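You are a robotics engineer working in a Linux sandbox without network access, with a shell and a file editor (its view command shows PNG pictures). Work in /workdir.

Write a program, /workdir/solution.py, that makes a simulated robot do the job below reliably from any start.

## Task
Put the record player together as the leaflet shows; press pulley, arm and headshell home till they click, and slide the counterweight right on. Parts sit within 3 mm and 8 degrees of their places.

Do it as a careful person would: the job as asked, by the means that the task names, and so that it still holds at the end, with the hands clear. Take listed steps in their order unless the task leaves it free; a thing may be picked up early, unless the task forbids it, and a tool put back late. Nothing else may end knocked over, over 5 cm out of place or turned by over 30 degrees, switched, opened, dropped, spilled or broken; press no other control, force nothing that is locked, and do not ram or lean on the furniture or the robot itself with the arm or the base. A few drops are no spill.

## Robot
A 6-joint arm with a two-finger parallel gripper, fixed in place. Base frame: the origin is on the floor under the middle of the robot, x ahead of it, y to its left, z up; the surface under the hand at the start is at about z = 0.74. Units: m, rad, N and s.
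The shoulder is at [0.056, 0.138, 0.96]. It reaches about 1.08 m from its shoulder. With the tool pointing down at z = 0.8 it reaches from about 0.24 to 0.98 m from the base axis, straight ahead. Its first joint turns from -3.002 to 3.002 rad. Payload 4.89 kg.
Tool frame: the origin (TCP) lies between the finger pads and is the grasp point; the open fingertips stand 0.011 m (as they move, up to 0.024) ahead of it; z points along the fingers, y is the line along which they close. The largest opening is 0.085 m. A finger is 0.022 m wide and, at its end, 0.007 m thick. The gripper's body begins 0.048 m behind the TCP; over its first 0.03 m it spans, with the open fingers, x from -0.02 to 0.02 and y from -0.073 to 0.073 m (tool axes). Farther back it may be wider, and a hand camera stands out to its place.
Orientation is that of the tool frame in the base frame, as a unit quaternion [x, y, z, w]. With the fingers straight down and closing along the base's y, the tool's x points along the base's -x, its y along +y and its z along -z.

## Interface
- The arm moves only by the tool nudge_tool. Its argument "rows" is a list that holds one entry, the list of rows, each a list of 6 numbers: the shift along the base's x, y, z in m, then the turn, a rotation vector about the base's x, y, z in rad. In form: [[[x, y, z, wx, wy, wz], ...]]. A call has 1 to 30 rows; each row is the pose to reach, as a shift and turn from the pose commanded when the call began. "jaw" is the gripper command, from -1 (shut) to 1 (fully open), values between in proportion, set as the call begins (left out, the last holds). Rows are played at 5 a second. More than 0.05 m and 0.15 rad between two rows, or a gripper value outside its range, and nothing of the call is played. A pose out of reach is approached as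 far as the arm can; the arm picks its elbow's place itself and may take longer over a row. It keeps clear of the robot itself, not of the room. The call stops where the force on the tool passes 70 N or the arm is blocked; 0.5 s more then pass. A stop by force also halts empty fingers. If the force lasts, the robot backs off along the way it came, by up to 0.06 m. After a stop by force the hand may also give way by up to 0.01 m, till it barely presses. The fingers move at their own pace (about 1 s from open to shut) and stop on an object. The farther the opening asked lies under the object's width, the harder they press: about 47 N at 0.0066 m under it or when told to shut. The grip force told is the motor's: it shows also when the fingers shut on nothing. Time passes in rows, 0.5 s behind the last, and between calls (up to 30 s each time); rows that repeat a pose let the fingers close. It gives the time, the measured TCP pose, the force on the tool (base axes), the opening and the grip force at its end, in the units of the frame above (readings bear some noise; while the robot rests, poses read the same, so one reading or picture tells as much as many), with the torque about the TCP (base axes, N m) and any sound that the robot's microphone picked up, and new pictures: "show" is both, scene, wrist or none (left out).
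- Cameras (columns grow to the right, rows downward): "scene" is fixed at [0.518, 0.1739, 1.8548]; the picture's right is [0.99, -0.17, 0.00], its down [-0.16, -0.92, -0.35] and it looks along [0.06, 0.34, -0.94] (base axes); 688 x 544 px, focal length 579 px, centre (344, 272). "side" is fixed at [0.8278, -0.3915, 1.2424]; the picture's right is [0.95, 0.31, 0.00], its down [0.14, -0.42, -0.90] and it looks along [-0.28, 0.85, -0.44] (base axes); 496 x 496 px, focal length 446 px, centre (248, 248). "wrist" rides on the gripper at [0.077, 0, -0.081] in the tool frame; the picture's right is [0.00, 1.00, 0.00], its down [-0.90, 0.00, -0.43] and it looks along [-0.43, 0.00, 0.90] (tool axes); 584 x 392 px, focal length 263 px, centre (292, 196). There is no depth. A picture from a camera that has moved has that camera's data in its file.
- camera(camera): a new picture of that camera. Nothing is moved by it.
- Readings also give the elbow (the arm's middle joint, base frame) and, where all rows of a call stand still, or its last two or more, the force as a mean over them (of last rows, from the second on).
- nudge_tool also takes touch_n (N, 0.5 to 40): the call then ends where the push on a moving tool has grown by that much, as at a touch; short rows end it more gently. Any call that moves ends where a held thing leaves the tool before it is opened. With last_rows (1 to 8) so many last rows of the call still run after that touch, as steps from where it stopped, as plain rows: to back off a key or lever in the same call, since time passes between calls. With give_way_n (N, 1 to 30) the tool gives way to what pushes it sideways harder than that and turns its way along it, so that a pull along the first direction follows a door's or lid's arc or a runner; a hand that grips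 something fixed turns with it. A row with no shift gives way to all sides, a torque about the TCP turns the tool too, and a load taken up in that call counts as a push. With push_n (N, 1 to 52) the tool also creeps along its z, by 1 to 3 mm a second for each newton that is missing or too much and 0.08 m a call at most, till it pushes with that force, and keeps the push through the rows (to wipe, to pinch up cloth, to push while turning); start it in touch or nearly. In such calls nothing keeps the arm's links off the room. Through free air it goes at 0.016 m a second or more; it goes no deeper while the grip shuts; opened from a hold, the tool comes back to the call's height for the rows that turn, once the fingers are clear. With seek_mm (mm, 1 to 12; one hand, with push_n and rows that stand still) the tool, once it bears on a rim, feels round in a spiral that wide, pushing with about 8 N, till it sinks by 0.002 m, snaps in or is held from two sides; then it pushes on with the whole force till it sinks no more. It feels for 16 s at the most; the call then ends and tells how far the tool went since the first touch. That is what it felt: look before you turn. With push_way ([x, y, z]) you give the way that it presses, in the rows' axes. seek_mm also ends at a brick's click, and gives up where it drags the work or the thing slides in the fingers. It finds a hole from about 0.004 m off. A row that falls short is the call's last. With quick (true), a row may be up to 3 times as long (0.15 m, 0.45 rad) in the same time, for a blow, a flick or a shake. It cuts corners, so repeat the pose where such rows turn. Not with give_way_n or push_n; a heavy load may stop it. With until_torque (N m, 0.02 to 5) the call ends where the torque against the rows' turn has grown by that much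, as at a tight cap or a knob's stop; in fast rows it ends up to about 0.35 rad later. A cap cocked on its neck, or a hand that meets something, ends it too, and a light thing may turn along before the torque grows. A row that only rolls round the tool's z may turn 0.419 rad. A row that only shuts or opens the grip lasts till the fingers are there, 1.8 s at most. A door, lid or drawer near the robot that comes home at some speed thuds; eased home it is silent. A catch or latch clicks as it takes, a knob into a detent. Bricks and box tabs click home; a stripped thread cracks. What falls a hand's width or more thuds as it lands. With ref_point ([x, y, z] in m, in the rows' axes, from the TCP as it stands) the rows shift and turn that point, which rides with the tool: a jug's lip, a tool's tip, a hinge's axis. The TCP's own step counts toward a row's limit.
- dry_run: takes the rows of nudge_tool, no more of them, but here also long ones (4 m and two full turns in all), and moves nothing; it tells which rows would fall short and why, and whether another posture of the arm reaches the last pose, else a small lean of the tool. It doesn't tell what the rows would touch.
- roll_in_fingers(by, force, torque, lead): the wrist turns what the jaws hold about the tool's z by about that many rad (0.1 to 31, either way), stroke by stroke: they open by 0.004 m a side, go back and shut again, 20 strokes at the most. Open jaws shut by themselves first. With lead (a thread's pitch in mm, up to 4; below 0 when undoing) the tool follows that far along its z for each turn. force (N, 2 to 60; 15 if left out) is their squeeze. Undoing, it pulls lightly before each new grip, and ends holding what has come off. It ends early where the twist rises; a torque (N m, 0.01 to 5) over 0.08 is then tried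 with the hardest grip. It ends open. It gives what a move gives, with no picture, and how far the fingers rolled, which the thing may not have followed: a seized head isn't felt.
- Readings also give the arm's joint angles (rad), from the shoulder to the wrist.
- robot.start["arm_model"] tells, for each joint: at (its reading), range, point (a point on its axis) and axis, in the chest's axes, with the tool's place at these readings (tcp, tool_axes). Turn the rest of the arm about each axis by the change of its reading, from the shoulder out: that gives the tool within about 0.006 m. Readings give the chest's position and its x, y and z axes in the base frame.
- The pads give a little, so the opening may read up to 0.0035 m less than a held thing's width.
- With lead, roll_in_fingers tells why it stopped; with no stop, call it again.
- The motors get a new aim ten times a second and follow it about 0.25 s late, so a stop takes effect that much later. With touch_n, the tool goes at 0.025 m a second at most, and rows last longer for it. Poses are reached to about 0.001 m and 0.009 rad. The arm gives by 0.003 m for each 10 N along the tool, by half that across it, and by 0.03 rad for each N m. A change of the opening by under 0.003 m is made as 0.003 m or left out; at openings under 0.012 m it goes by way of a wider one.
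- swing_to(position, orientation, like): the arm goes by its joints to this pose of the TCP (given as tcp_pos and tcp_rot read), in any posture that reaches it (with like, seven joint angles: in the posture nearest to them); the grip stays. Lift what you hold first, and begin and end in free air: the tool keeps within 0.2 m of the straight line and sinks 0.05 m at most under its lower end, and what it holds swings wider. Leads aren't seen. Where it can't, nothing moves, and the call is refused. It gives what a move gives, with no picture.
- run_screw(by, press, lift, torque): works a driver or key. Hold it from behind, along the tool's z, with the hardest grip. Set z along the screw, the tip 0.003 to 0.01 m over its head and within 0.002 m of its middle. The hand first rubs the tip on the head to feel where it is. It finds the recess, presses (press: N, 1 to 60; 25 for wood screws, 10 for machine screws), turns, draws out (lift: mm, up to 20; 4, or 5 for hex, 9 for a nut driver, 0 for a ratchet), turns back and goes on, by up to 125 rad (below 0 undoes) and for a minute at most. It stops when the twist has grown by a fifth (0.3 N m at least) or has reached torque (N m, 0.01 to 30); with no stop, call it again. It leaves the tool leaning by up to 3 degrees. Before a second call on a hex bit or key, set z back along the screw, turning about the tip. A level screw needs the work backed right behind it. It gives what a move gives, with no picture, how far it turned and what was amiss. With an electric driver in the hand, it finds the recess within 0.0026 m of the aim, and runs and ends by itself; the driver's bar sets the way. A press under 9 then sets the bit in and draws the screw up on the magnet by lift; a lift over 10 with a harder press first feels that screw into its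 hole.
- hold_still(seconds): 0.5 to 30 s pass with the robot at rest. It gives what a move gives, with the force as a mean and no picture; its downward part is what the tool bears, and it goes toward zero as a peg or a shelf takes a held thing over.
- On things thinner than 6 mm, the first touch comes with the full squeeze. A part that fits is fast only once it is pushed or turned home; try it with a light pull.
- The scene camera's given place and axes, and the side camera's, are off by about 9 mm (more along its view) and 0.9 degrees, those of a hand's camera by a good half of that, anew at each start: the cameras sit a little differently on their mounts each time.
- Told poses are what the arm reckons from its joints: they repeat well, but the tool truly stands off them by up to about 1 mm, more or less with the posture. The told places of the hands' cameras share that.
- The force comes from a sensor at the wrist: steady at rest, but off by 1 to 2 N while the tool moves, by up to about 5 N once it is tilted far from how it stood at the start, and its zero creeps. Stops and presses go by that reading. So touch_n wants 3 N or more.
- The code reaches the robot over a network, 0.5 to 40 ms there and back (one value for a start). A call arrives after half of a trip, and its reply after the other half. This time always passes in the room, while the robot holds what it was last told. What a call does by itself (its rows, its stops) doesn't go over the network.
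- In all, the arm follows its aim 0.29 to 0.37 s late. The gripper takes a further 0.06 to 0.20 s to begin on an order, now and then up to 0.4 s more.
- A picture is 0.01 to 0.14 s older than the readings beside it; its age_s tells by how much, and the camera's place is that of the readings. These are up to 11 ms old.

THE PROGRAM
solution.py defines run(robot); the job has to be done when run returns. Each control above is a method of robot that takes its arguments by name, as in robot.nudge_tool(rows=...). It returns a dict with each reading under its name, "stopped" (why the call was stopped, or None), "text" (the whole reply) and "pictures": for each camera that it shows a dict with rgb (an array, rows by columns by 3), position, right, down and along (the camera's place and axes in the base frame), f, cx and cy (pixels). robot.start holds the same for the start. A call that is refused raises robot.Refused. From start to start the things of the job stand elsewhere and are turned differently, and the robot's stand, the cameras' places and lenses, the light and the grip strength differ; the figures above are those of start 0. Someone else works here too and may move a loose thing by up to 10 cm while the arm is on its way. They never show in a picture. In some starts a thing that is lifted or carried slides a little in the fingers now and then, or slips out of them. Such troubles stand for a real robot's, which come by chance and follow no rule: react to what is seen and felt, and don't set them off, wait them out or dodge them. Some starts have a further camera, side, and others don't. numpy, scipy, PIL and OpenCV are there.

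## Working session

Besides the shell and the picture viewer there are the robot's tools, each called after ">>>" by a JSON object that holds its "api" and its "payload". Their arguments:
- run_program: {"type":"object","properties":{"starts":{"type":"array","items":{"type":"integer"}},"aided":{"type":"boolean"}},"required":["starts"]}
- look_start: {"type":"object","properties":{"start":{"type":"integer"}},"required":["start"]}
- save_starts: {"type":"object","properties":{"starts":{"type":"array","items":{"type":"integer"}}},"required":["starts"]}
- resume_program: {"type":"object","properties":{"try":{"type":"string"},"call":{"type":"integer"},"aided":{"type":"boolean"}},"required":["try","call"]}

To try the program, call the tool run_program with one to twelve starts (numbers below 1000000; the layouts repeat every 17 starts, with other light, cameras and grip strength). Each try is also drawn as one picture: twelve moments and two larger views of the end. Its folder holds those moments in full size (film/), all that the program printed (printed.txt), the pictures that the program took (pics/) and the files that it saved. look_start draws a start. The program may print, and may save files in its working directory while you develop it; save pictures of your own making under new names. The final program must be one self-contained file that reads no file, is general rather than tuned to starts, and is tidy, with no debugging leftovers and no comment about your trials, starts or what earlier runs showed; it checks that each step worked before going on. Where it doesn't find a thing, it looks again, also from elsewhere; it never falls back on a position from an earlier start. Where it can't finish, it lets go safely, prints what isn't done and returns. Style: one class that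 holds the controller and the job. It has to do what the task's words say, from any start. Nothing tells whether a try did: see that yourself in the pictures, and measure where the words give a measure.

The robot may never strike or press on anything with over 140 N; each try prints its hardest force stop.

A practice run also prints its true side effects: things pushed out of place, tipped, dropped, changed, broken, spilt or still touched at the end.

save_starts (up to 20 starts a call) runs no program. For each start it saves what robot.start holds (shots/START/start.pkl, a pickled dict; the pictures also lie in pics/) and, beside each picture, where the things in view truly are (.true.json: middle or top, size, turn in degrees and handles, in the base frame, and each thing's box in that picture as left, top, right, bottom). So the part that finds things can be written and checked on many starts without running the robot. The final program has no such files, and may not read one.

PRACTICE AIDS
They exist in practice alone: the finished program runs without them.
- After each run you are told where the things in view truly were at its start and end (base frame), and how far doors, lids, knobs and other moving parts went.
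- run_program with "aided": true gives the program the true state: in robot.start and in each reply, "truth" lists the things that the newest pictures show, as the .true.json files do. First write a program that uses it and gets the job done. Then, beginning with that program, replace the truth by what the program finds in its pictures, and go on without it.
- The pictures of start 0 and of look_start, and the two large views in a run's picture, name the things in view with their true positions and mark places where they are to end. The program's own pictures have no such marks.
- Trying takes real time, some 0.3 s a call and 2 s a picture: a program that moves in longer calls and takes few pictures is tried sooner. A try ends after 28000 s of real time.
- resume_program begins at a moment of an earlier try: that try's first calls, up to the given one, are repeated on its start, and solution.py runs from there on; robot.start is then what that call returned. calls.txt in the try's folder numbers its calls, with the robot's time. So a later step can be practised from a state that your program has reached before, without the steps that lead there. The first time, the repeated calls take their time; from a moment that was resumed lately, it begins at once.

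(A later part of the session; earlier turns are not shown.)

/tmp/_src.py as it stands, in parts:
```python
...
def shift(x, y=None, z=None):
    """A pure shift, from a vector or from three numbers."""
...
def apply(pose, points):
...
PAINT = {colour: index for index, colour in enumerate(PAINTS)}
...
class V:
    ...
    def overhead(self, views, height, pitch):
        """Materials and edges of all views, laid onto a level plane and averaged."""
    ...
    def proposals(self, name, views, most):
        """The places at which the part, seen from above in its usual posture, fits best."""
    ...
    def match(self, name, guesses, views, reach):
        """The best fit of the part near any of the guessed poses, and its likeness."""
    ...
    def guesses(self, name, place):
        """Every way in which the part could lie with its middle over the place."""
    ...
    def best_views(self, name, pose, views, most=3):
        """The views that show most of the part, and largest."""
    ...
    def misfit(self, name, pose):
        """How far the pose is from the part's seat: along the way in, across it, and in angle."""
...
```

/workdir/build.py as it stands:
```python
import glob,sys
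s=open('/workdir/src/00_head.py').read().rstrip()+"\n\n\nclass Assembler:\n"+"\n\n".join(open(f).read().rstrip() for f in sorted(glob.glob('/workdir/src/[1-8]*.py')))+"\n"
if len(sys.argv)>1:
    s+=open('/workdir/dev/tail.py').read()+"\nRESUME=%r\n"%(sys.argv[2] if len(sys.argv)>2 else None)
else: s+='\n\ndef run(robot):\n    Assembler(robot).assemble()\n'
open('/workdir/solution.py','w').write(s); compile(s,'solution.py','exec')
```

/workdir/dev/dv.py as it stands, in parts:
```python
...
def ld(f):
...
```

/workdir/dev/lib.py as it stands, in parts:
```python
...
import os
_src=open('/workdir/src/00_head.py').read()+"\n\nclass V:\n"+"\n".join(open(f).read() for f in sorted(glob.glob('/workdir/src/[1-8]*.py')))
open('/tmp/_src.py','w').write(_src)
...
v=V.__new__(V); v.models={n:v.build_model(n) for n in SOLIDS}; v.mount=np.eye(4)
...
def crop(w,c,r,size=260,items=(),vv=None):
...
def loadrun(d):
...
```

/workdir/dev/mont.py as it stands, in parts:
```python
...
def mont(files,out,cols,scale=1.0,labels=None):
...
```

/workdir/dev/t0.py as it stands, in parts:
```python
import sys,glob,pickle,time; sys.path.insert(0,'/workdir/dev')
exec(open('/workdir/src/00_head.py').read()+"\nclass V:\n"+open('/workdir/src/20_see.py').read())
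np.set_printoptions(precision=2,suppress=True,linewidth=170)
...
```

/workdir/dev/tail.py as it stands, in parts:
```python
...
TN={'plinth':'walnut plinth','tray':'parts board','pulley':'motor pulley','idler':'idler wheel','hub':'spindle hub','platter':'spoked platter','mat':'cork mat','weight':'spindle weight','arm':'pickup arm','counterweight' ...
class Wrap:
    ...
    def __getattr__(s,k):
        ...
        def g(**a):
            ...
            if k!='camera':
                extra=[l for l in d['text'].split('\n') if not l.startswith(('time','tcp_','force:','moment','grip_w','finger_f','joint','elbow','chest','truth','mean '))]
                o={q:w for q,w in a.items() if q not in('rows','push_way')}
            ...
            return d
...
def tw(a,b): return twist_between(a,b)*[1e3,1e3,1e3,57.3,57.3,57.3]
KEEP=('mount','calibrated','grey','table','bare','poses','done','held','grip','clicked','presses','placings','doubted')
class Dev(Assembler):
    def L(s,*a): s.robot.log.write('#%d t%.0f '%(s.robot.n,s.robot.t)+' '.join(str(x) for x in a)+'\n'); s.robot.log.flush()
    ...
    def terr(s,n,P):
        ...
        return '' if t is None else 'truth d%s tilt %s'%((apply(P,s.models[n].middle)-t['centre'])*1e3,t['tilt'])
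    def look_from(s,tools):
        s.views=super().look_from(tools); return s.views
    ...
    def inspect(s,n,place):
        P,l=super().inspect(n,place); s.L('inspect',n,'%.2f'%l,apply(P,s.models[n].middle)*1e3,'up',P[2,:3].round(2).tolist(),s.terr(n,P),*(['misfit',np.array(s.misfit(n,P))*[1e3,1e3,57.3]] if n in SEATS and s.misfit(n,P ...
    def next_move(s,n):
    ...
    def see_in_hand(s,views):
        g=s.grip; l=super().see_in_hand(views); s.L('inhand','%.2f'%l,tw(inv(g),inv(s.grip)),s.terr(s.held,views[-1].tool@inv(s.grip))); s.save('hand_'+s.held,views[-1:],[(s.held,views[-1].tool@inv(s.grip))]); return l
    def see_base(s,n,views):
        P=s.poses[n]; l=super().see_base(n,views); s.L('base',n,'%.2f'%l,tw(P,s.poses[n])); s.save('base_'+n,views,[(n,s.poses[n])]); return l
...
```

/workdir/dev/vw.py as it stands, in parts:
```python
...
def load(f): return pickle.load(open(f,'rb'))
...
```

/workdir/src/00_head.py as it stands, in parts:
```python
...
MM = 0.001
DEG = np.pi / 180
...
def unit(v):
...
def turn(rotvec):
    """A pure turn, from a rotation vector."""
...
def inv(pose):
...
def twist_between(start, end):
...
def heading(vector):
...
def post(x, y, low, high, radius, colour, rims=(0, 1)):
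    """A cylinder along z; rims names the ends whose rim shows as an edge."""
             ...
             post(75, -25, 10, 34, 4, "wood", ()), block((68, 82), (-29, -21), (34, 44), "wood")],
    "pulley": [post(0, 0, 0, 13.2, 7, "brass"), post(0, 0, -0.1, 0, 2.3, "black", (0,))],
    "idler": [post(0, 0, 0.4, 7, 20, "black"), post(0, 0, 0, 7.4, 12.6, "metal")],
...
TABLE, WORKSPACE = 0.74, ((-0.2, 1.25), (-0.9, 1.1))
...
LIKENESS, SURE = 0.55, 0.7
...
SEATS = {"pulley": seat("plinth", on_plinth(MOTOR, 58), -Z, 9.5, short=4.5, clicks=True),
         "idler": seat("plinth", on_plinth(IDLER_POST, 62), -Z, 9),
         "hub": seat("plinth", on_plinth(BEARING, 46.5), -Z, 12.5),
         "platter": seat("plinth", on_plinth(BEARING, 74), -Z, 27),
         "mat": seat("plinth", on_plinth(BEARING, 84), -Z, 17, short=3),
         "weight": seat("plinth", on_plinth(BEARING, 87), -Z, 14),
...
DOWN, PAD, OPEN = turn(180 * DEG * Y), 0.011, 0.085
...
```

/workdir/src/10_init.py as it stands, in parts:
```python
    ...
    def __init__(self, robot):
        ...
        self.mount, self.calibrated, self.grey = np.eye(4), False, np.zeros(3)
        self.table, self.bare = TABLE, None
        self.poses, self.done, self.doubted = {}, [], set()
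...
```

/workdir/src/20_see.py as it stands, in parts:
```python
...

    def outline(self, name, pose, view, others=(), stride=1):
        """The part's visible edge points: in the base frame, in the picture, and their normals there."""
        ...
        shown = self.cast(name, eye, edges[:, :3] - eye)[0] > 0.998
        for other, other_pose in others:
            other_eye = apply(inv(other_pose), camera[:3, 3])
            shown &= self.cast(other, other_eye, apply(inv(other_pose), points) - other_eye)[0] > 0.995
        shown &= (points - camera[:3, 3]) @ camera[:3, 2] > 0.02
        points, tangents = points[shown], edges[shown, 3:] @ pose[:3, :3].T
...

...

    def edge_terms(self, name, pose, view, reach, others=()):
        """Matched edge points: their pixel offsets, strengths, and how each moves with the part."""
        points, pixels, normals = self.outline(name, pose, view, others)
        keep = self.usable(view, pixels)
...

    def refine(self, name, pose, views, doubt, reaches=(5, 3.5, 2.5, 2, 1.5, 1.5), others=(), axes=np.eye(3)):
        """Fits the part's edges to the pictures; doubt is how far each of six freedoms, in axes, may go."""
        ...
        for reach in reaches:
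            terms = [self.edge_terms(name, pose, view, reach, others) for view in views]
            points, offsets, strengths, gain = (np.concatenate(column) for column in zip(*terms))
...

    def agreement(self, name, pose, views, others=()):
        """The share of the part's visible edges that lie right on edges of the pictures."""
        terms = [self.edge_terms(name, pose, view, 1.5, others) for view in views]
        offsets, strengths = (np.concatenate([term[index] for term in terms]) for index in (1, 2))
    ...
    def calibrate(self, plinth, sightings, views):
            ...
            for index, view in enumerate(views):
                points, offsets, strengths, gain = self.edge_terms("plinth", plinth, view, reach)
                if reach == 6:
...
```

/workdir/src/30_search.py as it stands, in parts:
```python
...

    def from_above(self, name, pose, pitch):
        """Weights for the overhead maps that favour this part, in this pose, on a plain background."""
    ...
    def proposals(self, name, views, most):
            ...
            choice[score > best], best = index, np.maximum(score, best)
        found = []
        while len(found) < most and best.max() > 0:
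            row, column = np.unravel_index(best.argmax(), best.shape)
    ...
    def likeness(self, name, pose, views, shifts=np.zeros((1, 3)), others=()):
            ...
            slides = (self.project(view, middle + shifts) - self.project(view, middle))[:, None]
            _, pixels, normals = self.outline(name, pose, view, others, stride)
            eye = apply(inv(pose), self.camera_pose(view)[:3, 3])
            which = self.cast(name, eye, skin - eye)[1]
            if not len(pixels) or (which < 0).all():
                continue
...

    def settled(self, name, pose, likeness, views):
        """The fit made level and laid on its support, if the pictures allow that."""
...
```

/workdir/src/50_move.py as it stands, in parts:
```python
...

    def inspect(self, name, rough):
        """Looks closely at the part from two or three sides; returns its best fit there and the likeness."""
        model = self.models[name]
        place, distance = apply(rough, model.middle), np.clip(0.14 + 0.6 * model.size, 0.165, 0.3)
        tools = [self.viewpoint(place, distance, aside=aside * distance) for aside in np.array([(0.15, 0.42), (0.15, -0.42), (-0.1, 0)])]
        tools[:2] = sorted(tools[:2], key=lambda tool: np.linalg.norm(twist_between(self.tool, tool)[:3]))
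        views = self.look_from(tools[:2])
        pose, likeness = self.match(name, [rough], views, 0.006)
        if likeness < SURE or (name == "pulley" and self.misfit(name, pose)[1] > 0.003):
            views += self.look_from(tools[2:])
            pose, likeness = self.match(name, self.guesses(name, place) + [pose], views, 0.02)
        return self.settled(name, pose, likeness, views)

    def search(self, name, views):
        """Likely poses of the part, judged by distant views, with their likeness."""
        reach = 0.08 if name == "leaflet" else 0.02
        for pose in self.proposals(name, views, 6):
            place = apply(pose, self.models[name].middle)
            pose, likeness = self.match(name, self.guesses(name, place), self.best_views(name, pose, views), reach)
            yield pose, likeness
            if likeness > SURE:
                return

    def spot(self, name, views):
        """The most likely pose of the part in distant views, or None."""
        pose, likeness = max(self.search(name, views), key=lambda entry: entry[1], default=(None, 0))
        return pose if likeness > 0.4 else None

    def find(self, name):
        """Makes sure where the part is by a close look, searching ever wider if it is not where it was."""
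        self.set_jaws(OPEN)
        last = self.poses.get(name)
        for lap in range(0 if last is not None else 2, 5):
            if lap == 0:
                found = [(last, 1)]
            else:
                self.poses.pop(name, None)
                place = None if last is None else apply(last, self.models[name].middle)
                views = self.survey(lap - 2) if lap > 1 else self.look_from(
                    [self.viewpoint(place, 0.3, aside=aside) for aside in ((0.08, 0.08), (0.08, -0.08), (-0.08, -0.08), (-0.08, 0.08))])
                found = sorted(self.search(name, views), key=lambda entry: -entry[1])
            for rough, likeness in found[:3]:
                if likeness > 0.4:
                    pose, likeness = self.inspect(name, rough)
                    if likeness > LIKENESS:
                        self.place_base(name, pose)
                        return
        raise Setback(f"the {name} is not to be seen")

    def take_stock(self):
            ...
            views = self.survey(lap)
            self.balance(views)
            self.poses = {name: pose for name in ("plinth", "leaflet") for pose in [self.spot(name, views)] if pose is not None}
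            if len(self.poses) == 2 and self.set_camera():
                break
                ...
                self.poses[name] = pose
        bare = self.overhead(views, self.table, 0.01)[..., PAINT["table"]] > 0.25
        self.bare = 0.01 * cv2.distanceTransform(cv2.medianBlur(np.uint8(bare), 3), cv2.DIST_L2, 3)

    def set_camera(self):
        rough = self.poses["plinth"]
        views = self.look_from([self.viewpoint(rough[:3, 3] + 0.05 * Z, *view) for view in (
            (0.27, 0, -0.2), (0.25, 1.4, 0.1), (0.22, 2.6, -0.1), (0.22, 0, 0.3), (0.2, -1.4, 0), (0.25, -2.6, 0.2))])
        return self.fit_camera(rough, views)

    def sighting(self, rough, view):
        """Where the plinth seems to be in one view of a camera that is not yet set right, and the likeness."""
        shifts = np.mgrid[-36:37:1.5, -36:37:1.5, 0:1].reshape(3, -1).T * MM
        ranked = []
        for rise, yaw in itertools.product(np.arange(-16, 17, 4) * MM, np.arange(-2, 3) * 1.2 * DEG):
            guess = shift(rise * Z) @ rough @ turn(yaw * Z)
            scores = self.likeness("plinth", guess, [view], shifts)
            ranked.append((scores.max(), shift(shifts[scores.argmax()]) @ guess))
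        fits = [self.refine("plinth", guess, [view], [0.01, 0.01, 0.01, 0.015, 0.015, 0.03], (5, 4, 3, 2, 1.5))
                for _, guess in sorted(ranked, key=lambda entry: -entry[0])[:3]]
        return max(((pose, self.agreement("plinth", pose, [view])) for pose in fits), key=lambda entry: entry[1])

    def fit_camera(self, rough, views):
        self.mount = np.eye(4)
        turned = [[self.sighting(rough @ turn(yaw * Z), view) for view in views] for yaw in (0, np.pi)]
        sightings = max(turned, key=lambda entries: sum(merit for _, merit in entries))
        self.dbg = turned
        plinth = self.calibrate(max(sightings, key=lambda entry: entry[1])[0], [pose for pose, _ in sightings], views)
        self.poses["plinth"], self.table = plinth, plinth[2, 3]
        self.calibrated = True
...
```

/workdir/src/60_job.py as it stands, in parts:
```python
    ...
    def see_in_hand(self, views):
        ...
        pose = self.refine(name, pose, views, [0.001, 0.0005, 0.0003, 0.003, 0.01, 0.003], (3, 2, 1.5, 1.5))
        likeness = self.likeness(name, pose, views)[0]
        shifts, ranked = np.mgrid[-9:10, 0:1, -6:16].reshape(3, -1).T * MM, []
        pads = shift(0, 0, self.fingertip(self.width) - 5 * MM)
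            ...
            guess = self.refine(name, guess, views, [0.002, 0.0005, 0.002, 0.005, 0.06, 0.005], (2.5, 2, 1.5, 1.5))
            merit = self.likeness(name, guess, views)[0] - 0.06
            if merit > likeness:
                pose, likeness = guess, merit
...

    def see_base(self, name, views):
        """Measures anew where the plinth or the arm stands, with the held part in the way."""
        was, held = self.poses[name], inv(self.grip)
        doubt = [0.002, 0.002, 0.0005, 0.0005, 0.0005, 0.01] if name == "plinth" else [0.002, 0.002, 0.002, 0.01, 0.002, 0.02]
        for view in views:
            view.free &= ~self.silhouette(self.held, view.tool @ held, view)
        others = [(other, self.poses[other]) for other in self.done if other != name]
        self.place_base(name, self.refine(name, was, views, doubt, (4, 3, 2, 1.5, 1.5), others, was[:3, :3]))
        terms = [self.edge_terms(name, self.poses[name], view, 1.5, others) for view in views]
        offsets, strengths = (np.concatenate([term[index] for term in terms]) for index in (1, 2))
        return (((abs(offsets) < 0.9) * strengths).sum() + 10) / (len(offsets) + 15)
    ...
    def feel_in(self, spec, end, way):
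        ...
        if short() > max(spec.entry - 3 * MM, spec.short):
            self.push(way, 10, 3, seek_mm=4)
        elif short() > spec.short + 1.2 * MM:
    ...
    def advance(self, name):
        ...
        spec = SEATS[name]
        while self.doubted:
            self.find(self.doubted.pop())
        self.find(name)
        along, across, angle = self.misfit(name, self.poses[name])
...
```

```bash
cd /workdir/dev; export OMP_NUM_THREADS=1 OPENBLAS_NUM_THREADS=1; cat > /tmp/a.py <<'E'
import sys; sys.path.insert(0,'/workdir/dev')
from dv import *
ims=[];lab=[]
for r in('006_start0','006_start5','006_start10','007_start18'):
    W,T=loadrun(r)
    for w in W:
        if 'pulley' in w.name: ims.append(crop(w,T['motor pulley']['centre'],.016,210)); lab.append(r[-7:])
for f in sorted(glob.glob('/workdir/runs/010_start5/d_*insp_pulley.pk'))[:7]:
    D=ld(f)
    for w in D['views']: ims.append(crop(w,D['truth']['motor pulley']['centre'],.016,210)); lab.append(f.split('/')[-1][2:5]+' t%d'%D['truth']['motor pulley']['tilt'])
mont(ims,'/workdir/dev/a.png',7,1,lab)
E
python3 /tmp/a.py; cut -c1-170 ../runs/010_start5/log.txt | sed -n 3,32p
```

```text
#46 t133 inspect pulley 0.91 [549.7 306.6 746.8] up [0.0, -0.0, 1.0] truth d[ 0.7 -0.4 -0.2] tilt 180
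#46 t133 plan pulley cost 0.7 slants 0 0 w14 o30 r30 seat 1 2s
#53 t148 creep short -0.1 [0.9 0.1 0.2]
#55 t150 pick pulley [0. 0. 0. 0. 0. 0.] l 0.91 w 13.9
#59 t156 inhand 0.63 [-1.7  0.2  2.2 -0.   5.4  0. ] truth d[ 2.9  1.5 -2.4] tilt 180
#59 t156 base plinth 0.72 [-0.8  0.7 -0.5  0.   0.  -0. ]
#62 t163 creep short 13.7 [ 0.2 -0.5  0.7]
  #63 t171 {'push_n': 10, 'seek_mm': 4} n3 p[507.6 476.9 827.9] F[ 0.1 -1.1  1. ] w13.9 the tool went since the first touch: [-0.0033, -0.0057, -0.0073] | stops so far: 1
  #64 t172 {'seconds': 1.0} n0 p[507.  477.  827.9] F[-1.2 -0.5  1.4] w13.9 stops so far: 2, the hardest at 80 N | stopped: the force on the tool passed its limit at 70 N
  #65 t174 {} n1 p[507.  477.  827.8] F[0.1 0.  0.7] w30.4 stops so far: 2, the hardest at 80 N
  #66 t175 {} n3 p[503.3 474.7 872.8] F[ 0.6 -0.5  0.3] w30.4 stops so far: 2, the hardest at 80 N
  #67 t176 {} n1 p[504.2 475.1 872.9] F[0.8 0.1 0.4] w0.0 stops so far: 2, the hardest at 80 N
  #68 t178 {} n6 p[512.4 480.5 849.2] F[-0.1 -0.3  0.9] w0.0 stops so far: 2, the hardest at 80 N
  #69 t181 {'touch_n': 5} n10 p[512.6 480.6 836.8] F[ 0.1 -0.2  0. ] w0.0 stops so far: 2, the hardest at 80 N | stopped in row 10: touch
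#69 t181 creep short 7.3 [ 0.1 -0.2  0. ]
  #70 t183 {'push_n': 15} n8 p[512.5 480.6 836.7] F[-3.1 -2.8 15.5] w0.0 stops so far: 2, the hardest at 80 N
  #71 t185 {'push_n': 28} n8 p[512.6 480.6 836.7] F[-6.1 -4.5 28.7] w0.0 stops so far: 2, the hardest at 80 N
  #72 t188 {'push_n': 40} n8 p[512.6 480.6 836.7] F[-8.1 -6.4 39.3] w0.0 stops so far: 2, the hardest at 80 N
  #73 t190 {'push_n': 52} n8 p[512.6 480.6 836.6] F[-10.4  -8.1  52.5] w0.0 stops so far: 2, the hardest at 80 N
  #74 t191 {} n2 p[512.7 480.7 836.7] F[-4.1 -3.4 20. ] w0.0 stops so far: 2, the hardest at 80 N
  #75 t192 {} n2 p[512.7 480.7 836.7] F[-1.3 -1.3  6.8] w0.0 stops so far: 2, the hardest at 80 N
  #76 t193 {} n2 p[512.7 480.7 836.7] F[-0.7 -1.2  4.6] w0.0 stops so far: 2, the hardest at 80 N
  #77 t194 {} n2 p[512.8 480.1 865.8] F[-0.2 -0.4  0.3] w0.0 stops so far: 2, the hardest at 80 N
  #78 t196 {} n1 p[512.8 480.1 865.7] F[-0.1 -0.5  0.3] w84.8 stops so far: 2, the hardest at 80 N
  #79 t199 {} n11 p[584.4 455.5 975.1] F[-0.3 -0.3 -0.1] w84.8 stops so far: 2, the hardest at 80 N
  #81 t201 {} n9 p[483.2 549.9 974. ] F[ 0.  -0.3 -0.8] w84.8 stops so far: 2, the hardest at 80 N
  #83 t204 {} n11 p[505.6 472.6 874.6] F[-0.1  0.   0.9] w84.8 stops so far: 2, the hardest at 80 N
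#84 t204 inspect pulley 0.84 [510.1 478.8 804.9] up [0.0, -0.0, 1.0] truth d[ 0.1 -0.2 -0.1] tilt 180 misfit [ 0.5 11.   0.1]
  #85 t206 {} n1 p[505.5 472.6 874.7] F[-0.2 -0.1  1. ] w84.8 stops so far: 2, the hardest at 80 N
  #86 t209 {} n12 p[520.9 349.2 988.1] F[-0.3 -0.4 -0.8] w84.8 stops so far: 2, the hardest at 80 N
```

View /workdir/dev/a.png

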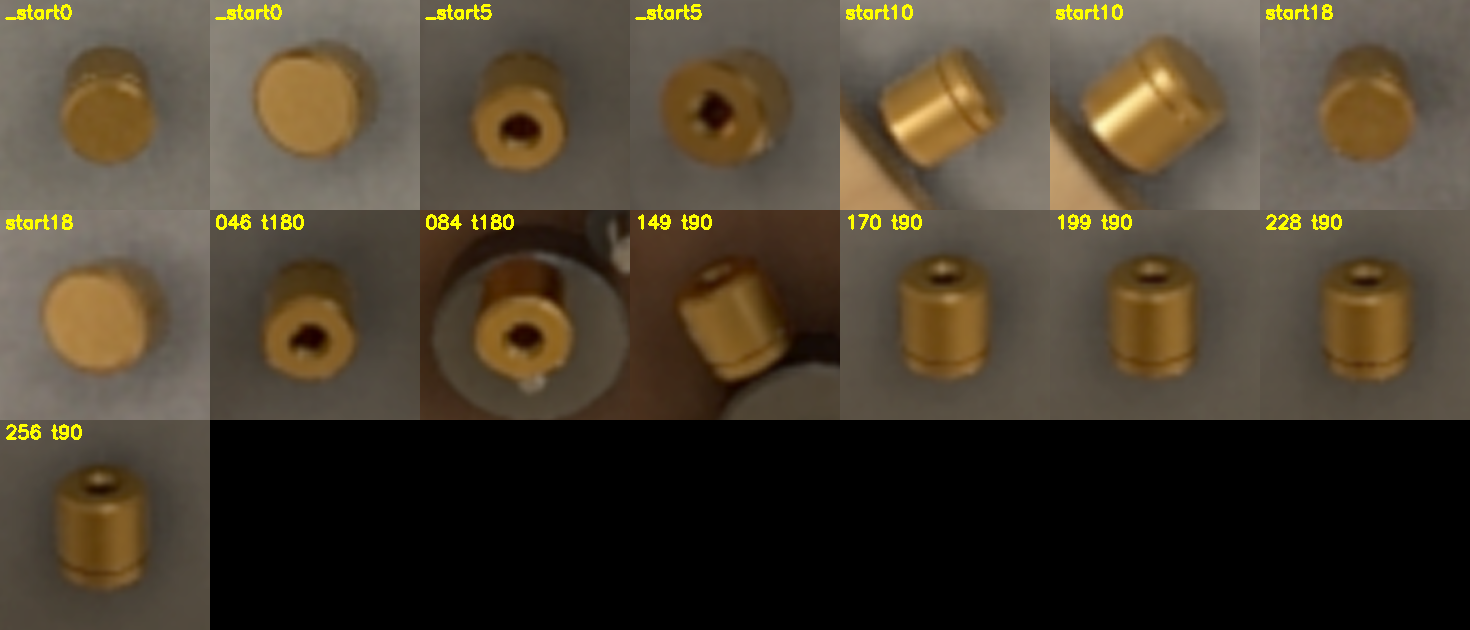

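```bash
cd /workdir/dev; export OMP_NUM_THREADS=1 OPENBLAS_NUM_THREADS=1; cat > /tmp/a.py <<'E'
import sys; sys.path.insert(0,'/workdir/dev')
from dv import *
S=pickle.load(open('/workdir/runs/010_start10/state_039_pulley.pk','rb'))
D=ld('/workdir/runs/010_start10/d_025_survey.pk'); vars(v).update(S); v.poses.pop('pulley'); W=D['views']
c=np.array(D['truth']['motor pulley']['centre'])
for p in v.proposals('pulley',W,8):
    pl=apply(p,v.models['pulley'].middle); B=v.best_views('pulley',p,W)
    q,l=v.match('pulley',v.guesses('pulley',pl),B,.02); print(pl*1e3,apply(q,v.models['pulley'].middle)*1e3,q[2,:3],l)
p=shift(c); B=v.best_views('pulley',p,W); q,l=v.match('pulley',v.guesses('pulley',c),B,.02); print('true',c,apply(q,v.models['pulley'].middle)*1e3,q[2,:3],l)
ims=[crop(w,c,.04,250,[('pulley',q)]) for w in B]
M=v.overhead(W,.756,.0025); r,cc=((c[1]+.9)/.0025).astype(int),((c[0]+.2)/.0025).astype(int)
for k in('brass','wood','cork','table'): ims.append(cv2.resize(np.uint8(np.dstack([M[r-16:r+16,cc-16:cc+16,PAINT[k]]*255]*3)),(250,250),interpolation=0))
mont(ims,'/workdir/dev/a.png',7,.8)
E
python3 /tmp/a.py
```

```text
[885.   895.   747.27] [892.8  905.13 748.37] [-1.   -0.   -0.02] 0.38206447438433905
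[510.   160.   747.27] [511.29 158.65 748.6 ] [-0.05 -0.05  1.  ] 0.4713213536145995
[-107.5   785.    747.27] [-106.95  790.87  745.62] [-1.    0.   -0.01] 0.49221445937918856
[1067.5  -240.    747.27] [1069.26 -240.39  751.98] [-1.   -0.    0.08] 0.45089889640270253
[1137.5  -632.5   747.27] [1148.03 -642.    746.19] [-1.   -0.    0.03] 0.5539246493926187
[  80.   -632.5   747.27] [  60.64 -653.26  748.02] [ 0.04 -0.03  1.  ] 0.4712581706530185
[1132.5    10.    747.27] [1143.68   15.64  747.8 ] [-1.   -0.    0.03] 0.4616063939170614
[ 215.   -287.5   747.27] [ 211.17 -286.96  746.26] [ 0.16 -0.03 -0.99] 0.44741090011352846
true [0.51 0.16 0.75] [511.26 158.65 748.63] [-0.06 -0.05  1.  ] 0.4735183630752018
```

View /workdir/dev/a.png

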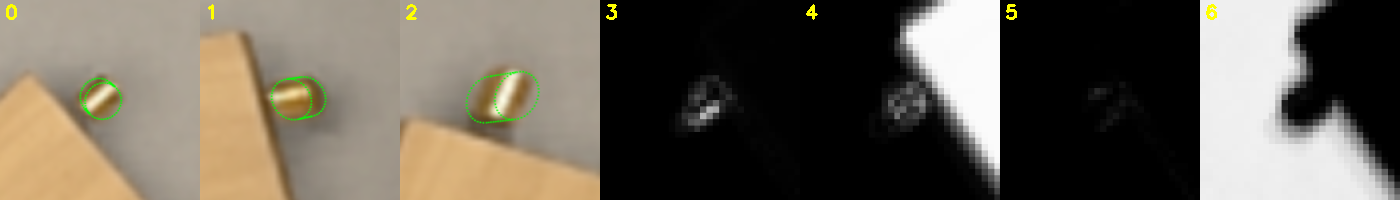

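```bash
cd /workdir/dev; export OMP_NUM_THREADS=1 OPENBLAS_NUM_THREADS=1; grep -h "inhand" ../runs/010_start5/log.txt ../runs/009*/log.txt | cut -c1-120;  cat > /tmp/a.py <<'E'
import sys; sys.path.insert(0,'/workdir/dev')
from dv import *
ims=[];lab=[]
for f in sorted(glob.glob('/workdir/runs/010_start5/d_*hand_pulley.pk'))[:8]+sorted(glob.glob('/workdir/runs/009*/d_*hand_pulley.pk')):
    D=ld(f); w=D['views'][0]; n,P=D['items'][0]
    ims.append(crop(w,apply(P,v.models[n].middle),.016,300,D['items'])); lab.append(f.split('/')[-1][2:5])
mont(ims,'/workdir/dev/a.png',5,1,lab)
E
python3 /tmp/a.py
```

```text
#59 t156 inhand 0.63 [-1.7  0.2  2.2 -0.   5.4  0. ] truth d[ 2.9  1.5 -2.4] tilt 180
#102 t237 inhand 0.68 [-0.1  0.3  0.2  0.  -0.3 -0. ] truth d[ 1.1 -0.5 -0.4] tilt 180
#112 t269 inhand 0.67 [-1.8 -0.3  1.8 -0.  -2.7 -0. ] truth d[ 1.8 -0.9 -2.5] tilt 179
#123 t302 inhand 0.67 [ 0.  -0.  -0.   0.  -0.2  0. ] truth d[ 1.4 -1.5 -2.8] tilt 179
#132 t334 inhand 0.45 [ 0.1  0.   0.  -0.  -0.3 -0. ] truth d[ 1.4  0.7 -2.5] tilt 180
#160 t401 inhand 0.43 [-0.7  0.1  0.  -0.   0.1  0. ] truth d[ 0.6 -0.1 -0. ] tilt 90
#184 t440 inhand 0.69 [-3.6  0.2  2.2  0.  -4.8  0.1] truth d[-0.4  0.9 -4.3] tilt 179
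#188 t447 inhand 0.65 [ 0.9 -0.7  0.2 -0.   0.1 -0. ] truth d[ 4.2 -0.9 -2.3] tilt 95
#213 t487 inhand 0.70 [-5.3 -0.1  3.9  0.  -6.1  0. ] truth d[-1.6  0.5 -6.8] tilt 180
#217 t495 inhand 0.67 [ 1.3 -0.1  0.1 -0.   0.2 -0. ] truth d[ 5.3 -1.6 -2.5] tilt 96
#242 t535 inhand 0.70 [-3.6 -0.1  1.4  0.  -7.   0.1] truth d[-0.6  0.7 -4. ] tilt 180
#245 t542 inhand 0.51 [ 3.8 -0.7 -1.4 -0.   3.4 -0. ] truth d[ 1.1 -0.7 -0.5] tilt 97
#270 t582 inhand 0.67 [-2.8 -0.1  0.6  0.  -5.5  0. ] truth d[-0.1  0.3 -2.1] tilt 179
#274 t590 inhand 0.52 [ 0.6 -0.2  0.1 -0.   0.1 -0. ] truth d[ 2.9 -1.  -1.5] tilt 95
#299 t630 inhand 0.70 [-3.3  0.5  0.9  0.  -7.9  0.1] truth d[-0.4  0.7 -2.7] tilt 180
#303 t637 inhand 0.57 [ 0.8 -0.9  1.6 -0.   3.6 -0. ] truth d[ 4.  -1.1 -1.7] tilt 98
#327 t676 inhand 0.64 [-1.   0.6 -0.   0.  -0.   0. ] truth d[ 0.4  0.1 -0.5] tilt 179
#337 t707 inhand 0.70 [-1.7 -0.6  1.5  0.  -7.6  0. ] truth d[-1.7  0.4 -4.2] tilt 178
#341 t714 inhand 0.60 [ 0.9 -0.4  0.1 -0.   0.1 -0. ] truth d[ 4.5 -0.8 -2.3] tilt 95
#365 t753 inhand 0.71 [-4.8 -0.1  3.   0.  -6.5  0. ] truth d[-1.4  0.5 -6. ] tilt 179
#369 t760 inhand 0.62 [ 1.5 -0.1  0.2 -0.   0.1 -0. ] truth d[ 4.7 -0.5 -2.4] tilt 96
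#60 t147 inhand 0.47 [-0.2 -0.   0.   0.  -0.1 -0. ]
#107 t219 inhand 0.89 [-0.5  0.   0.4  0.   0.1 -0. ]
#141 t273 inhand 0.68 [-0.2  0.1 -0.   0.  -0.  -0. ]
#174 t328 inhand 1.03 [-0.7  0.2  0.2 -0.   0.2 -0.1]
#208 t389 inhand 0.57 [ 1.2  0.2  0.5 -0.   0.9 -0. ]
#240 t442 inhand 0.79 [-0.  -0.2  0.3 -0.   0.4 -0. ]
#273 t496 inhand 1.00 [ 0.1 -0.1  0.2  0.  -0.4  0.1]
#322 t583 inhand 0.73 [ 0.5 -0.4  0.4  0.  -0.6 -0. ]
#356 t644 inhand 0.64 [ 0.2 -0.3  0.1  0.   0.1  0.1]
```

View /workdir/dev/a.png

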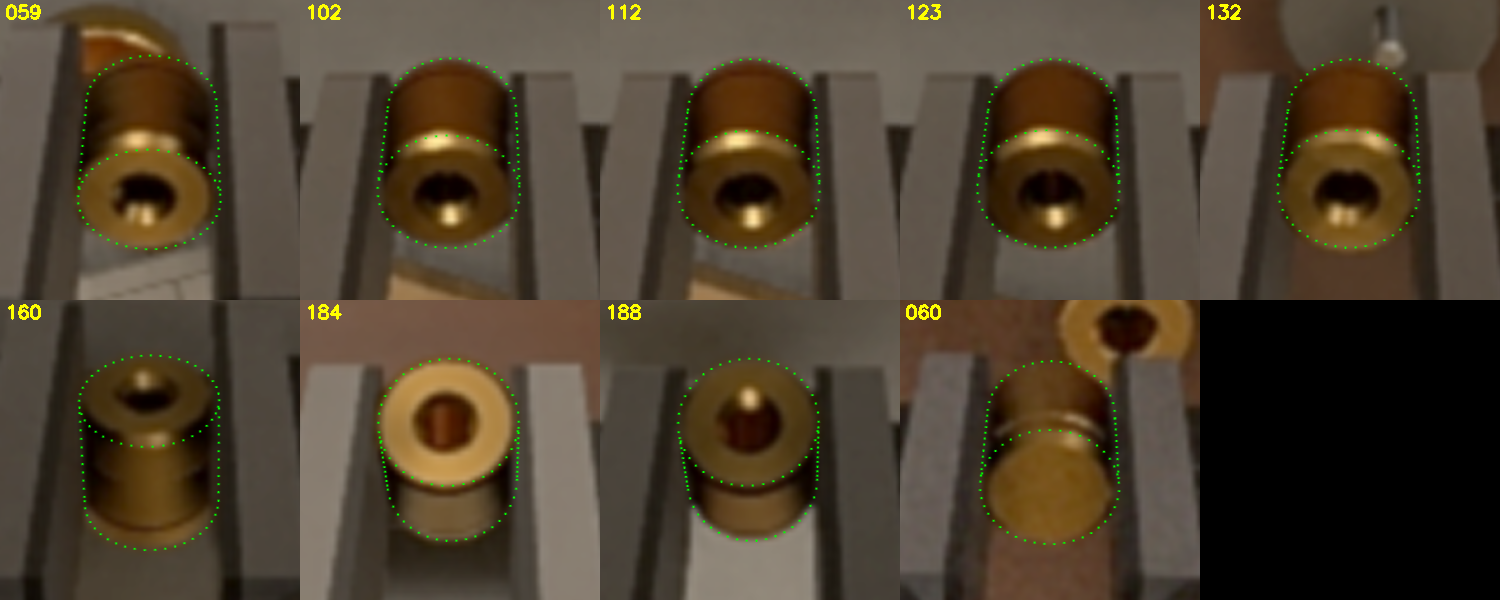

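```bash
cd /workdir; export OMP_NUM_THREADS=1 OPENBLAS_NUM_THREADS=1; cat > /tmp/e.py <<'E'
import re
def sub(f,a,b,cnt=1):
    s=open('/workdir/src/'+f).read(); assert a in s,(f,a); open('/workdir/src/'+f,'w').write(s.replace(a,b) if cnt==0 else s.replace(a,b,cnt))
def fn(f,name,new):
    """replace a whole method"""
    s=open('/workdir/src/'+f).read(); m=re.search(r'(    @staticmethod\n)?    def '+name+r'\(.*?(?=\n\n    (def |@|# --)|\Z)',s,re.S); assert m,name
    open('/workdir/src/'+f,'w').write(s[:m.start()]+new.strip('\n')+s[m.end():]+('' if m.end()<len(s) else '\n'))
E
cp /tmp/e.py dev/ed.py; cat > /tmp/a.py <<'E'
import sys; sys.path.insert(0,'/workdir/dev')
from ed import *
sub('00_head.py','''[post(0, 0, 0, 13.2, 7, "brass"), post(0, 0, -0.1, 0, 2.3, "black", (0,))]''','''[post(0, 0, 0.6, 13.4, 7, "brass"), post(0, 0, 0, 14.1, 6.4, "brass"), post(0, 0, -0.1, 0, 2.9, "black", (0,))]''')
# riders as occluders
sub('20_see.py','''    def outline(self, name, pose, view, others=(), stride=1):''','''    def riders(self, name, pose):
        """The finished parts that sit on this one, with their poses."""
        poses = {name: pose}
        for other in self.done:
            if SEATS[other].on in poses and other != name:
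                poses[other] = poses[SEATS[other].on] @ SEATS[other].pose
        return list(poses.items())[1:]

    def in_sight(self, name, pose, eye, points):
        """Which points are not hidden from the eye by the parts that sit on this one."""
        shown = np.ones(len(points), bool)
        for other, other_pose in self.riders(name, pose):
            other_eye = apply(inv(other_pose), eye)
            shown &= self.cast(other, other_eye, apply(inv(other_pose), points) - other_eye)[0] > 0.995
        return shown

    def outline(self, name, pose, view, stride=1):''')
sub('20_see.py','''        for other, other_pose in others:
            other_eye = apply(inv(other_pose), camera[:3, 3])
            shown &= self.cast(other, other_eye, apply(inv(other_pose), points) - other_eye)[0] > 0.995
''','''        shown &= self.in_sight(name, pose, camera[:3, 3], points)
''')
sub('20_see.py','reach, others=()):','reach):')
sub('20_see.py','self.outline(name, pose, view, others)','self.outline(name, pose, view)')
sub('20_see.py','others=(), axes','axes')
sub('20_see.py','view, reach, others)','view, reach)')
sub('20_see.py','views, others=()):','views):')
sub('20_see.py','view, 1.5, others)','view, 1.5)')
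sub('30_search.py',', others=()):','):')
sub('30_search.py','view, others, stride)','view, stride)')
sub('30_search.py','''            which = self.cast(name, eye, skin - eye)[1]
''','''            depth, which = self.cast(name, eye, skin - eye)
            met = apply(pose, eye + np.minimum(depth, 1)[:, None] * (skin - eye))
            which[~self.in_sight(name, pose, apply(pose, eye), met)] = -1
''')
sub('30_search.py','''        found = []
        while''','''        best *= cv2.resize(self.table_top, best.shape[::-1], interpolation=cv2.INTER_NEAREST) if name != "leaflet" else 1
        found = []
        while''')
sub('30_search.py','''    def from_above(''','''    def map_table(self, views):
        """Notes, on a 1 cm grid, how far the table top reaches and how much bare room there is round each place."""
        bare = cv2.medianBlur(np.uint8(self.overhead(views, self.table, 0.01)[..., PAINT["table"]] > 0.25), 3)
        self.bare = 0.01 * cv2.distanceTransform(bare, cv2.DIST_L2, 3)
        _, labels, sizes, _ = cv2.connectedComponentsWithStats(np.uint8(self.bare > 0.015))
        wide = (sizes[labels, cv2.CC_STAT_AREA] > 150) & (labels > 0)
        self.table_top = np.ones_like(bare)
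        if wide.sum() > 1500:
            self.table_top = cv2.dilate(cv2.fillConvexPoly(0 * bare, cv2.convexHull(cv2.findNonZero(np.uint8(wide))), 1), np.ones((13, 13)))
        x, y = np.meshgrid(*(np.arange(*span, 0.01, dtype=np.float32) for span in WORKSPACE))
        self.table_top[np.hypot(x - self.shoulder[0], y - self.shoulder[1]) > 1.03] = 0

    def from_above(''')
sub('30_search.py','''    def settled(''','''    def bore_down(self, pose, views):
        """How clearly the pictures show the pulley's bore at its foot and none at its top; below 0 for the reverse."""
        around = np.arange(12) * 30 * DEG
        circle, evidence = np.c_[np.cos(around), np.sin(around), 0 * around], 0.0
        for view, (height, side) in itertools.product(views, ((0, -1), (0.014, 1))):
            facing = side * unit(apply(inv(pose), self.camera_pose(view)[:3, 3]) - height * Z)[2]
            pixels = self.project(view, apply(pose, np.vstack([1.3 * MM * circle, 4.7 * MM * circle]) + height * Z))
            if facing > 0.35 and self.usable(view, pixels).all():
                shades = cv2.remap(view.image[..., 1], np.float32(pixels[None]), None, cv2.INTER_LINEAR)[0]
                evidence += facing * side * (min(1, np.percentile(shades[:12], 25) / np.median(shades[12:])) - 0.72)
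        return evidence

    def settled(''')
sub('10_init.py','self.table, self.bare = TABLE, None','self.table, self.table_top, self.bare = TABLE, None, None')
fn('50_move.py','inspect','''
    def inspect(self, name, rough):
        """Looks closely at the part from two or three sides; returns its best fit there and the likeness."""
        model = self.models[name]
        place, distance = apply(rough, model.middle), np.clip(0.14 + 0.6 * model.size, 0.165, 0.3)
        tools = [self.viewpoint(place, distance, aside=aside * distance) for aside in np.array([(0.15, 0.42), (0.15, -0.42), (-0.1, 0)])]
        tools[:2] = sorted(tools[:2], key=lambda tool: np.linalg.norm(twist_between(self.tool, tool)[:3]))
        views = self.look_from(tools[:2])
        pose, likeness = self.match(name, [rough], views, 0.006)
        if likeness < SURE:
            views += self.look_from(tools[2:])
            pose, likeness = self.match(name, self.guesses(name, place) + [pose], views, 0.02)
        if name == "pulley" and likeness > 0.4:
            pose, likeness = self.tell_ends_apart(pose, views)
        return self.settled(name, pose, likeness, views)

    def tell_ends_apart(self, pose, views):
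        """Finds at which end the pulley's bore is, if need be by looking along it; returns the fit and its likeness."""
        middle = self.models["pulley"].middle
        if abs(pose[2, 2]) < 0.5:
            place = apply(pose, middle)
            yaw = (heading(pose[:3, 2]) - heading(place - self.shoulder) + np.pi / 2) % np.pi - np.pi / 2
            for side in (yaw, yaw - np.sign(yaw) * np.pi):
                views += self.look_from([self.viewpoint(place, 0.17, np.clip(side, -2.6, 2.6), 0.3)])
                pose = self.match("pulley", [pose], views, 0.003)[0]
                if abs(self.bore_down(pose, views)) > 0.12:
                    break
        if self.bore_down(pose, views) < 0:
            pose = pose @ shift(middle) @ turn(np.pi * Y) @ shift(-middle)
        return self.match("pulley", [pose], views, 0.0015)
''')
fn('50_move.py','find','''
    def find(self, name):
        """Makes sure where the part is by a close look, searching ever wider if it is not where it was."""
        self.set_jaws(OPEN)
        last = self.poses.get(name)
        for lap in range(0 if last is not None else 2, 5):
            found = [(last, 1)]
            if lap:
                views = self.survey(lap - 2) if lap > 1 else self.look_round(apply(last, self.models[name].middle))
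                found = sorted(self.search(name, views), key=lambda entry: -entry[1])
            for rough, likeness in found[:lap + 2]:
                if likeness > 0.35:
                    pose, likeness = self.inspect(name, rough)
                    if likeness > LIKENESS:
                        self.place_base(name, pose)
                        return
        raise Setback(f"the {name} is not to be seen")

    def look_round(self, place):
        return self.look_from([self.viewpoint(place, 0.3, aside=aside) for aside in ((0.08, 0.08), (0.08, -0.08), (-0.08, -0.08), (-0.08, 0.08))])
''')
sub('50_move.py','''            self.balance(views)
''','''            self.balance(views)
            self.map_table(views)
''')
sub('50_move.py','''        bare = self.overhead(views, self.table, 0.01)[..., PAINT["table"]] > 0.25
        self.bare = 0.01 * cv2.distanceTransform(cv2.medianBlur(np.uint8(bare), 3), cv2.DIST_L2, 3)
''','')
s=open('/workdir/src/50_move.py').read()
s=s[:s.index("    def set_camera(self):")]+'''    def set_camera(self):
        """Calibrates the camera on the plinth, seen from all round; returns whether that worked."""
        rough, self.mount = self.poses["plinth"], np.eye(4)
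        views = self.look_from([self.viewpoint(rough[:3, 3] + 0.05 * Z, *view) for view in (
            (0.27, 0, -0.2), (0.25, 1.4, 0.1), (0.22, 2.6, -0.1), (0.22, 0, 0.3), (0.2, -1.4, 0), (0.25, -2.6, 0.2))])
        rough = max((self.sighting(rough @ turn(yaw * Z), view) for yaw in (0, np.pi) for view in views[:2]), key=lambda entry: entry[1])[0]
        plinth = self.calibrate(rough, [self.sighting(rough, view)[0] for view in views], views)
        self.calibrated = sum(self.agreement("plinth", plinth, [view]) > 0.5 for view in views) >= 5
        if self.calibrated:
            self.poses["plinth"], self.table = plinth, plinth[2, 3]
        else:
            self.mount = np.eye(4)
        return self.calibrated

    def sighting(self, rough, view):
        """Where the plinth seems to be in one view of a camera that is not yet set right, and how well that fits."""
        shifts, ranked = np.mgrid[-40:41:1.6, -40:41:1.6, 0:1].reshape(3, -1).T * MM, []
        for rise, yaw in itertools.product(np.arange(-20, 21, 4) * MM, np.arange(-2, 3) * 1.2 * DEG):
            guess = shift(rise * Z) @ rough @ turn(yaw * Z)
            scores = self.likeness("plinth", guess, [view], shifts)
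            ranked.append((scores.max(), shift(shifts[scores.argmax()]) @ guess))
        fits = [self.refine("plinth", guess, [view], [0.01, 0.01, 0.01, 0.015, 0.015, 0.03], (5, 4, 3, 2, 1.5))
                for _, guess in sorted(ranked, key=lambda entry: -entry[0])[:4]]
        return max(((pose, self.agreement("plinth", pose, [view])) for pose in fits), key=lambda entry: entry[1])
'''
open('/workdir/src/50_move.py','w').write(s)
fn('60_job.py','see_base','''
    def see_base(self, name, views):
        """Measures anew where the plinth or the arm stands, with the held part in the way; returns how well it fits."""
        was, held = self.poses[name], inv(self.grip)
        doubt = [0.002, 0.002, 0.0005, 0.0005, 0.0005, 0.01] if name == "plinth" else [0.002, 0.002, 0.002, 0.01, 0.002, 0.02]
        for view in views:
            view.free &= ~self.silhouette(self.held, view.tool @ held, view)
        self.place_base(name, self.refine(name, was, views, doubt, (4, 3, 2, 1.5, 1.5), was[:3, :3]))
        return self.agreement(name, self.poses[name], views)
''')
sub('60_job.py','''            merit = self.likeness(name, guess, views)[0] - 0.06
''','''            change = twist_between(first @ shift(self.models[name].middle), guess @ shift(self.models[name].middle))
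            merit = self.likeness(name, guess, views)[0] - 0.06 - 15 * np.linalg.norm(change[:3]) - 0.2 * abs(change[4])
''')
sub('60_job.py','''        likeness = self.likeness(name, pose, views)[0]
        shifts''','''        first, likeness = pose, self.likeness(name, pose, views)[0]
        shifts''')
sub('60_job.py','seek_mm=4','seek_mm=3')
sub('60_job.py','''        while self.doubted:
            self.find(self.doubted.pop())
''','''        for base in sorted(self.doubted, reverse=True):
            self.find(base)
            self.doubted.remove(base)
''')
E
python3 /tmp/a.py; sed -i "s/'table','bare'/'table','table_top','bare'/" dev/tail.py; cat > /tmp/a.py <<'E'
import sys; sys.path.insert(0,'/workdir/dev')
from dv import *
# in-hand free fit errors for the pulley with the right end up
for f in sorted(glob.glob('/workdir/runs/010_start5/d_*hand_pulley.pk'))[:16]:
    D=ld(f); w=D['views'][0]; n,P=D['items'][0]; m=v.models[n].middle
    if v.bore_down(P,[w])<0: P=P@shift(m)@turn(np.pi*Y)@shift(-m)
    c=np.array(D['truth']['motor pulley']['centre'])
    w.free[:]=True
    Q=v.refine(n,P,[w],[.005,.005,.005,.1,.1,.1],(3,2,1.5,1.5,1.5))
    print(f[-20:-15],round(v.bore_down(P,[w]),2),((apply(P,m)-c)@w.tool[:3,:3]*1e3).round(1),((apply(Q,m)-c)@w.tool[:3,:3]*1e3).round(1),np.degrees(np.arccos(Q[2,2])).round(),D['truth']['motor pulley']['tilt'])
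for r in('006_start0','006_start5','006_start10','007_start18','007_start36'):
    W,T=loadrun(r); v.balance([w for w in W if w.name=='survey']); W=[w for w in W if 'pulley' in w.name]; c=np.array(T['motor pulley']['centre']); v.poses={}
    P,l=v.match('pulley',v.guesses('pulley',c),W,.02); print(r,l,P[2,:3],(apply(P,m)-c)*1e3,v.bore_down(P,W),T['motor pulley']['tilt'])
ims=[]
for f in glob.glob('/workdir/runs/010_*/d_02*survey.pk'):
    D=ld(f); v.map_table(D['views']); ims.append(np.uint8(np.dstack([v.table_top*120,np.minimum(v.bare*3000,255),v.table_top*120]))[::-1])
mont(ims,'/workdir/dev/a.png',3,1.5)
E
python3 /tmp/a.py
```

```text
d_059 0.38 [-3.3 -0.1  2. ] [-5.9 -0.8  5.2] 177.0 180
d_102 -0.54 [-1.2  0.2 -0.1] [-2.2 -0.   1.7] 1.0 180
d_112 -0.56 [-2.   0.2  2.1] [-1.9  0.2  2.1] 1.0 179
d_123 -0.57 [-2.1 -0.6  2.3] [-1.8 -0.2  1.9] 1.0 179
d_132 -0.57 [-1.7 -0.   1.9] [-1.3 -0.1  1.4] 0.0 180
d_160 0.44 [-0.1 -0.   0. ] [-1.1 -0.1  0.8] 88.0 90
d_184 0.55 [-2.9  0.5  2.6] [-4.6  0.2  4.2] 173.0 179
d_188 0.56 [-2.5 -0.4  3.7] [-3.3 -0.4  4.5] 90.0 95
d_213 0.56 [-4.6 -0.4  4.6] [-4.8 -0.4  4.7] 174.0 180
d_217 0.58 [-3.5 -1.1  4.3] [-3.5 -1.1  4.2] 91.0 96
d_242 0.51 [-2.6  0.3  2.6] [-3.6 -0.1  3.7] 173.0 180
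d_245 -0.57 [-0.5 -0.6  0.7] [-3.1 -0.7  3.4] 87.0 97
d_270 0.56 [-1.3  0.2  1.1] [-3.5 -0.3  3.5] 174.0 179
d_274 0.53 [-1.7 -0.8  2.4] [-3.4 -1.   4.3] 91.0 95
d_299 0.52 [-1.5  0.4  1.8] [-3.2 -0.1  3.7] 173.0 180
d_303 0.54 [-2.7 -0.8  2.9] [-3.3 -0.8  3.5] 93.0 98
006_start0 0.8695408512341067 [-0.03  0.01  1.  ] [-0.91  0.24  1.18] 0.4892946553156954 0
006_start5 0.8201891995267583 [0.   0.01 1.  ] [ 0.44 -0.49  0.8 ] -1.1779182159401562 180
006_start10 0.6935569131021193 [-1.   -0.    0.04] [ 0.29 -0.18 -0.7 ] 0.0929456552358785 90
007_start18 0.8607520440459397 [-0.   -0.02  1.  ] [ 0.18  0.23 -1.05] 0.5038288818845511 0
007_start36 0.8709147727458554 [-0.01  0.04  1.  ] [ 0.15 -0.63 -0.24] 0.4803226041861717 0
```

View /workdir/dev/a.png

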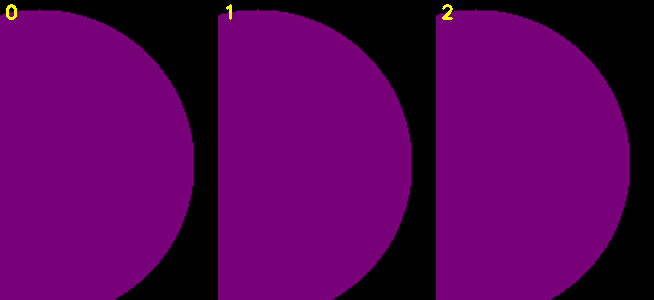

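```bash
cd /workdir; export OMP_NUM_THREADS=1 OPENBLAS_NUM_THREADS=1; cat > /tmp/a.py <<'E'
import sys; sys.path.insert(0,'/workdir/dev')
from dv import *
ims=[]
for f in glob.glob('/workdir/runs/010_*/d_02*survey.pk'):
    D=ld(f); v.balance(D['views']); v.map_table(D['views']); ims.append(np.uint8(np.dstack([v.table_top*120,np.minimum(v.bare*3000,255),v.table_top*120]))[::-1])
mont(ims,'/workdir/dev/a.png',3,1.5)
E
python3 /tmp/a.py; python3 - <<'E'
import sys; sys.path.insert(0,'/workdir/dev')
from ed import *
s=open('/workdir/dev/tail.py').read()
s=s.replace("not l.startswith(('time',","not re.fullmatch('stops so far: [^|]*',l) and not l.startswith(('time',")
s=s.replace("s.L('inhand','%.2f'%l,tw(inv(g),inv(s.grip)),s.terr(s.held,views[-1].tool@inv(s.grip)))","s.L('inhand','%.2f'%l,tw(inv(g),inv(s.grip)),s.herr(views[-1].tool,g))")
s=s.replace("    def look_from(","""    def herr(s,tool,g):
        t=s.robot.truth.get(TN[s.held])
        if t is None: return ''
        f=lambda g:(apply(tool@inv(g),s.models[s.held].middle)-t['centre'])@tool[:3,:3]*1e3
        return 'tool-frame err was%s now%s tilt %s est %.0f'%(f(g),f(s.grip),t['tilt'],np.arccos(np.clip((tool@inv(s.grip))[2,2],-1,1))/DEG)
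    def look_from(""",1)
s=s.replace("and s.misfit(n,P)[1]<.02","and SEATS[n].on in s.poses and s.misfit(n,P)[1]<.02")
open('/workdir/dev/tail.py','w').write(s)
E
python3 build.py dev
```

```text
(no output)
```

View /workdir/dev/a.png

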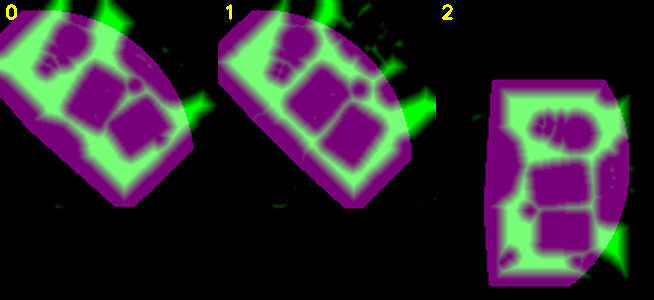

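```bash
cd /workdir; (for i in $(seq 1 200); do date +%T | tr '\n' ' '; free -m | awk 'NR==2{printf "%s ", $3}'; ps -eo rss,cmd | grep -i python | grep -v grep | awk '{printf "%d ", $1/1024}'; echo; sleep 20; done > /tmp/mem.log 2>&1 &)
```

```text
(no output)
```

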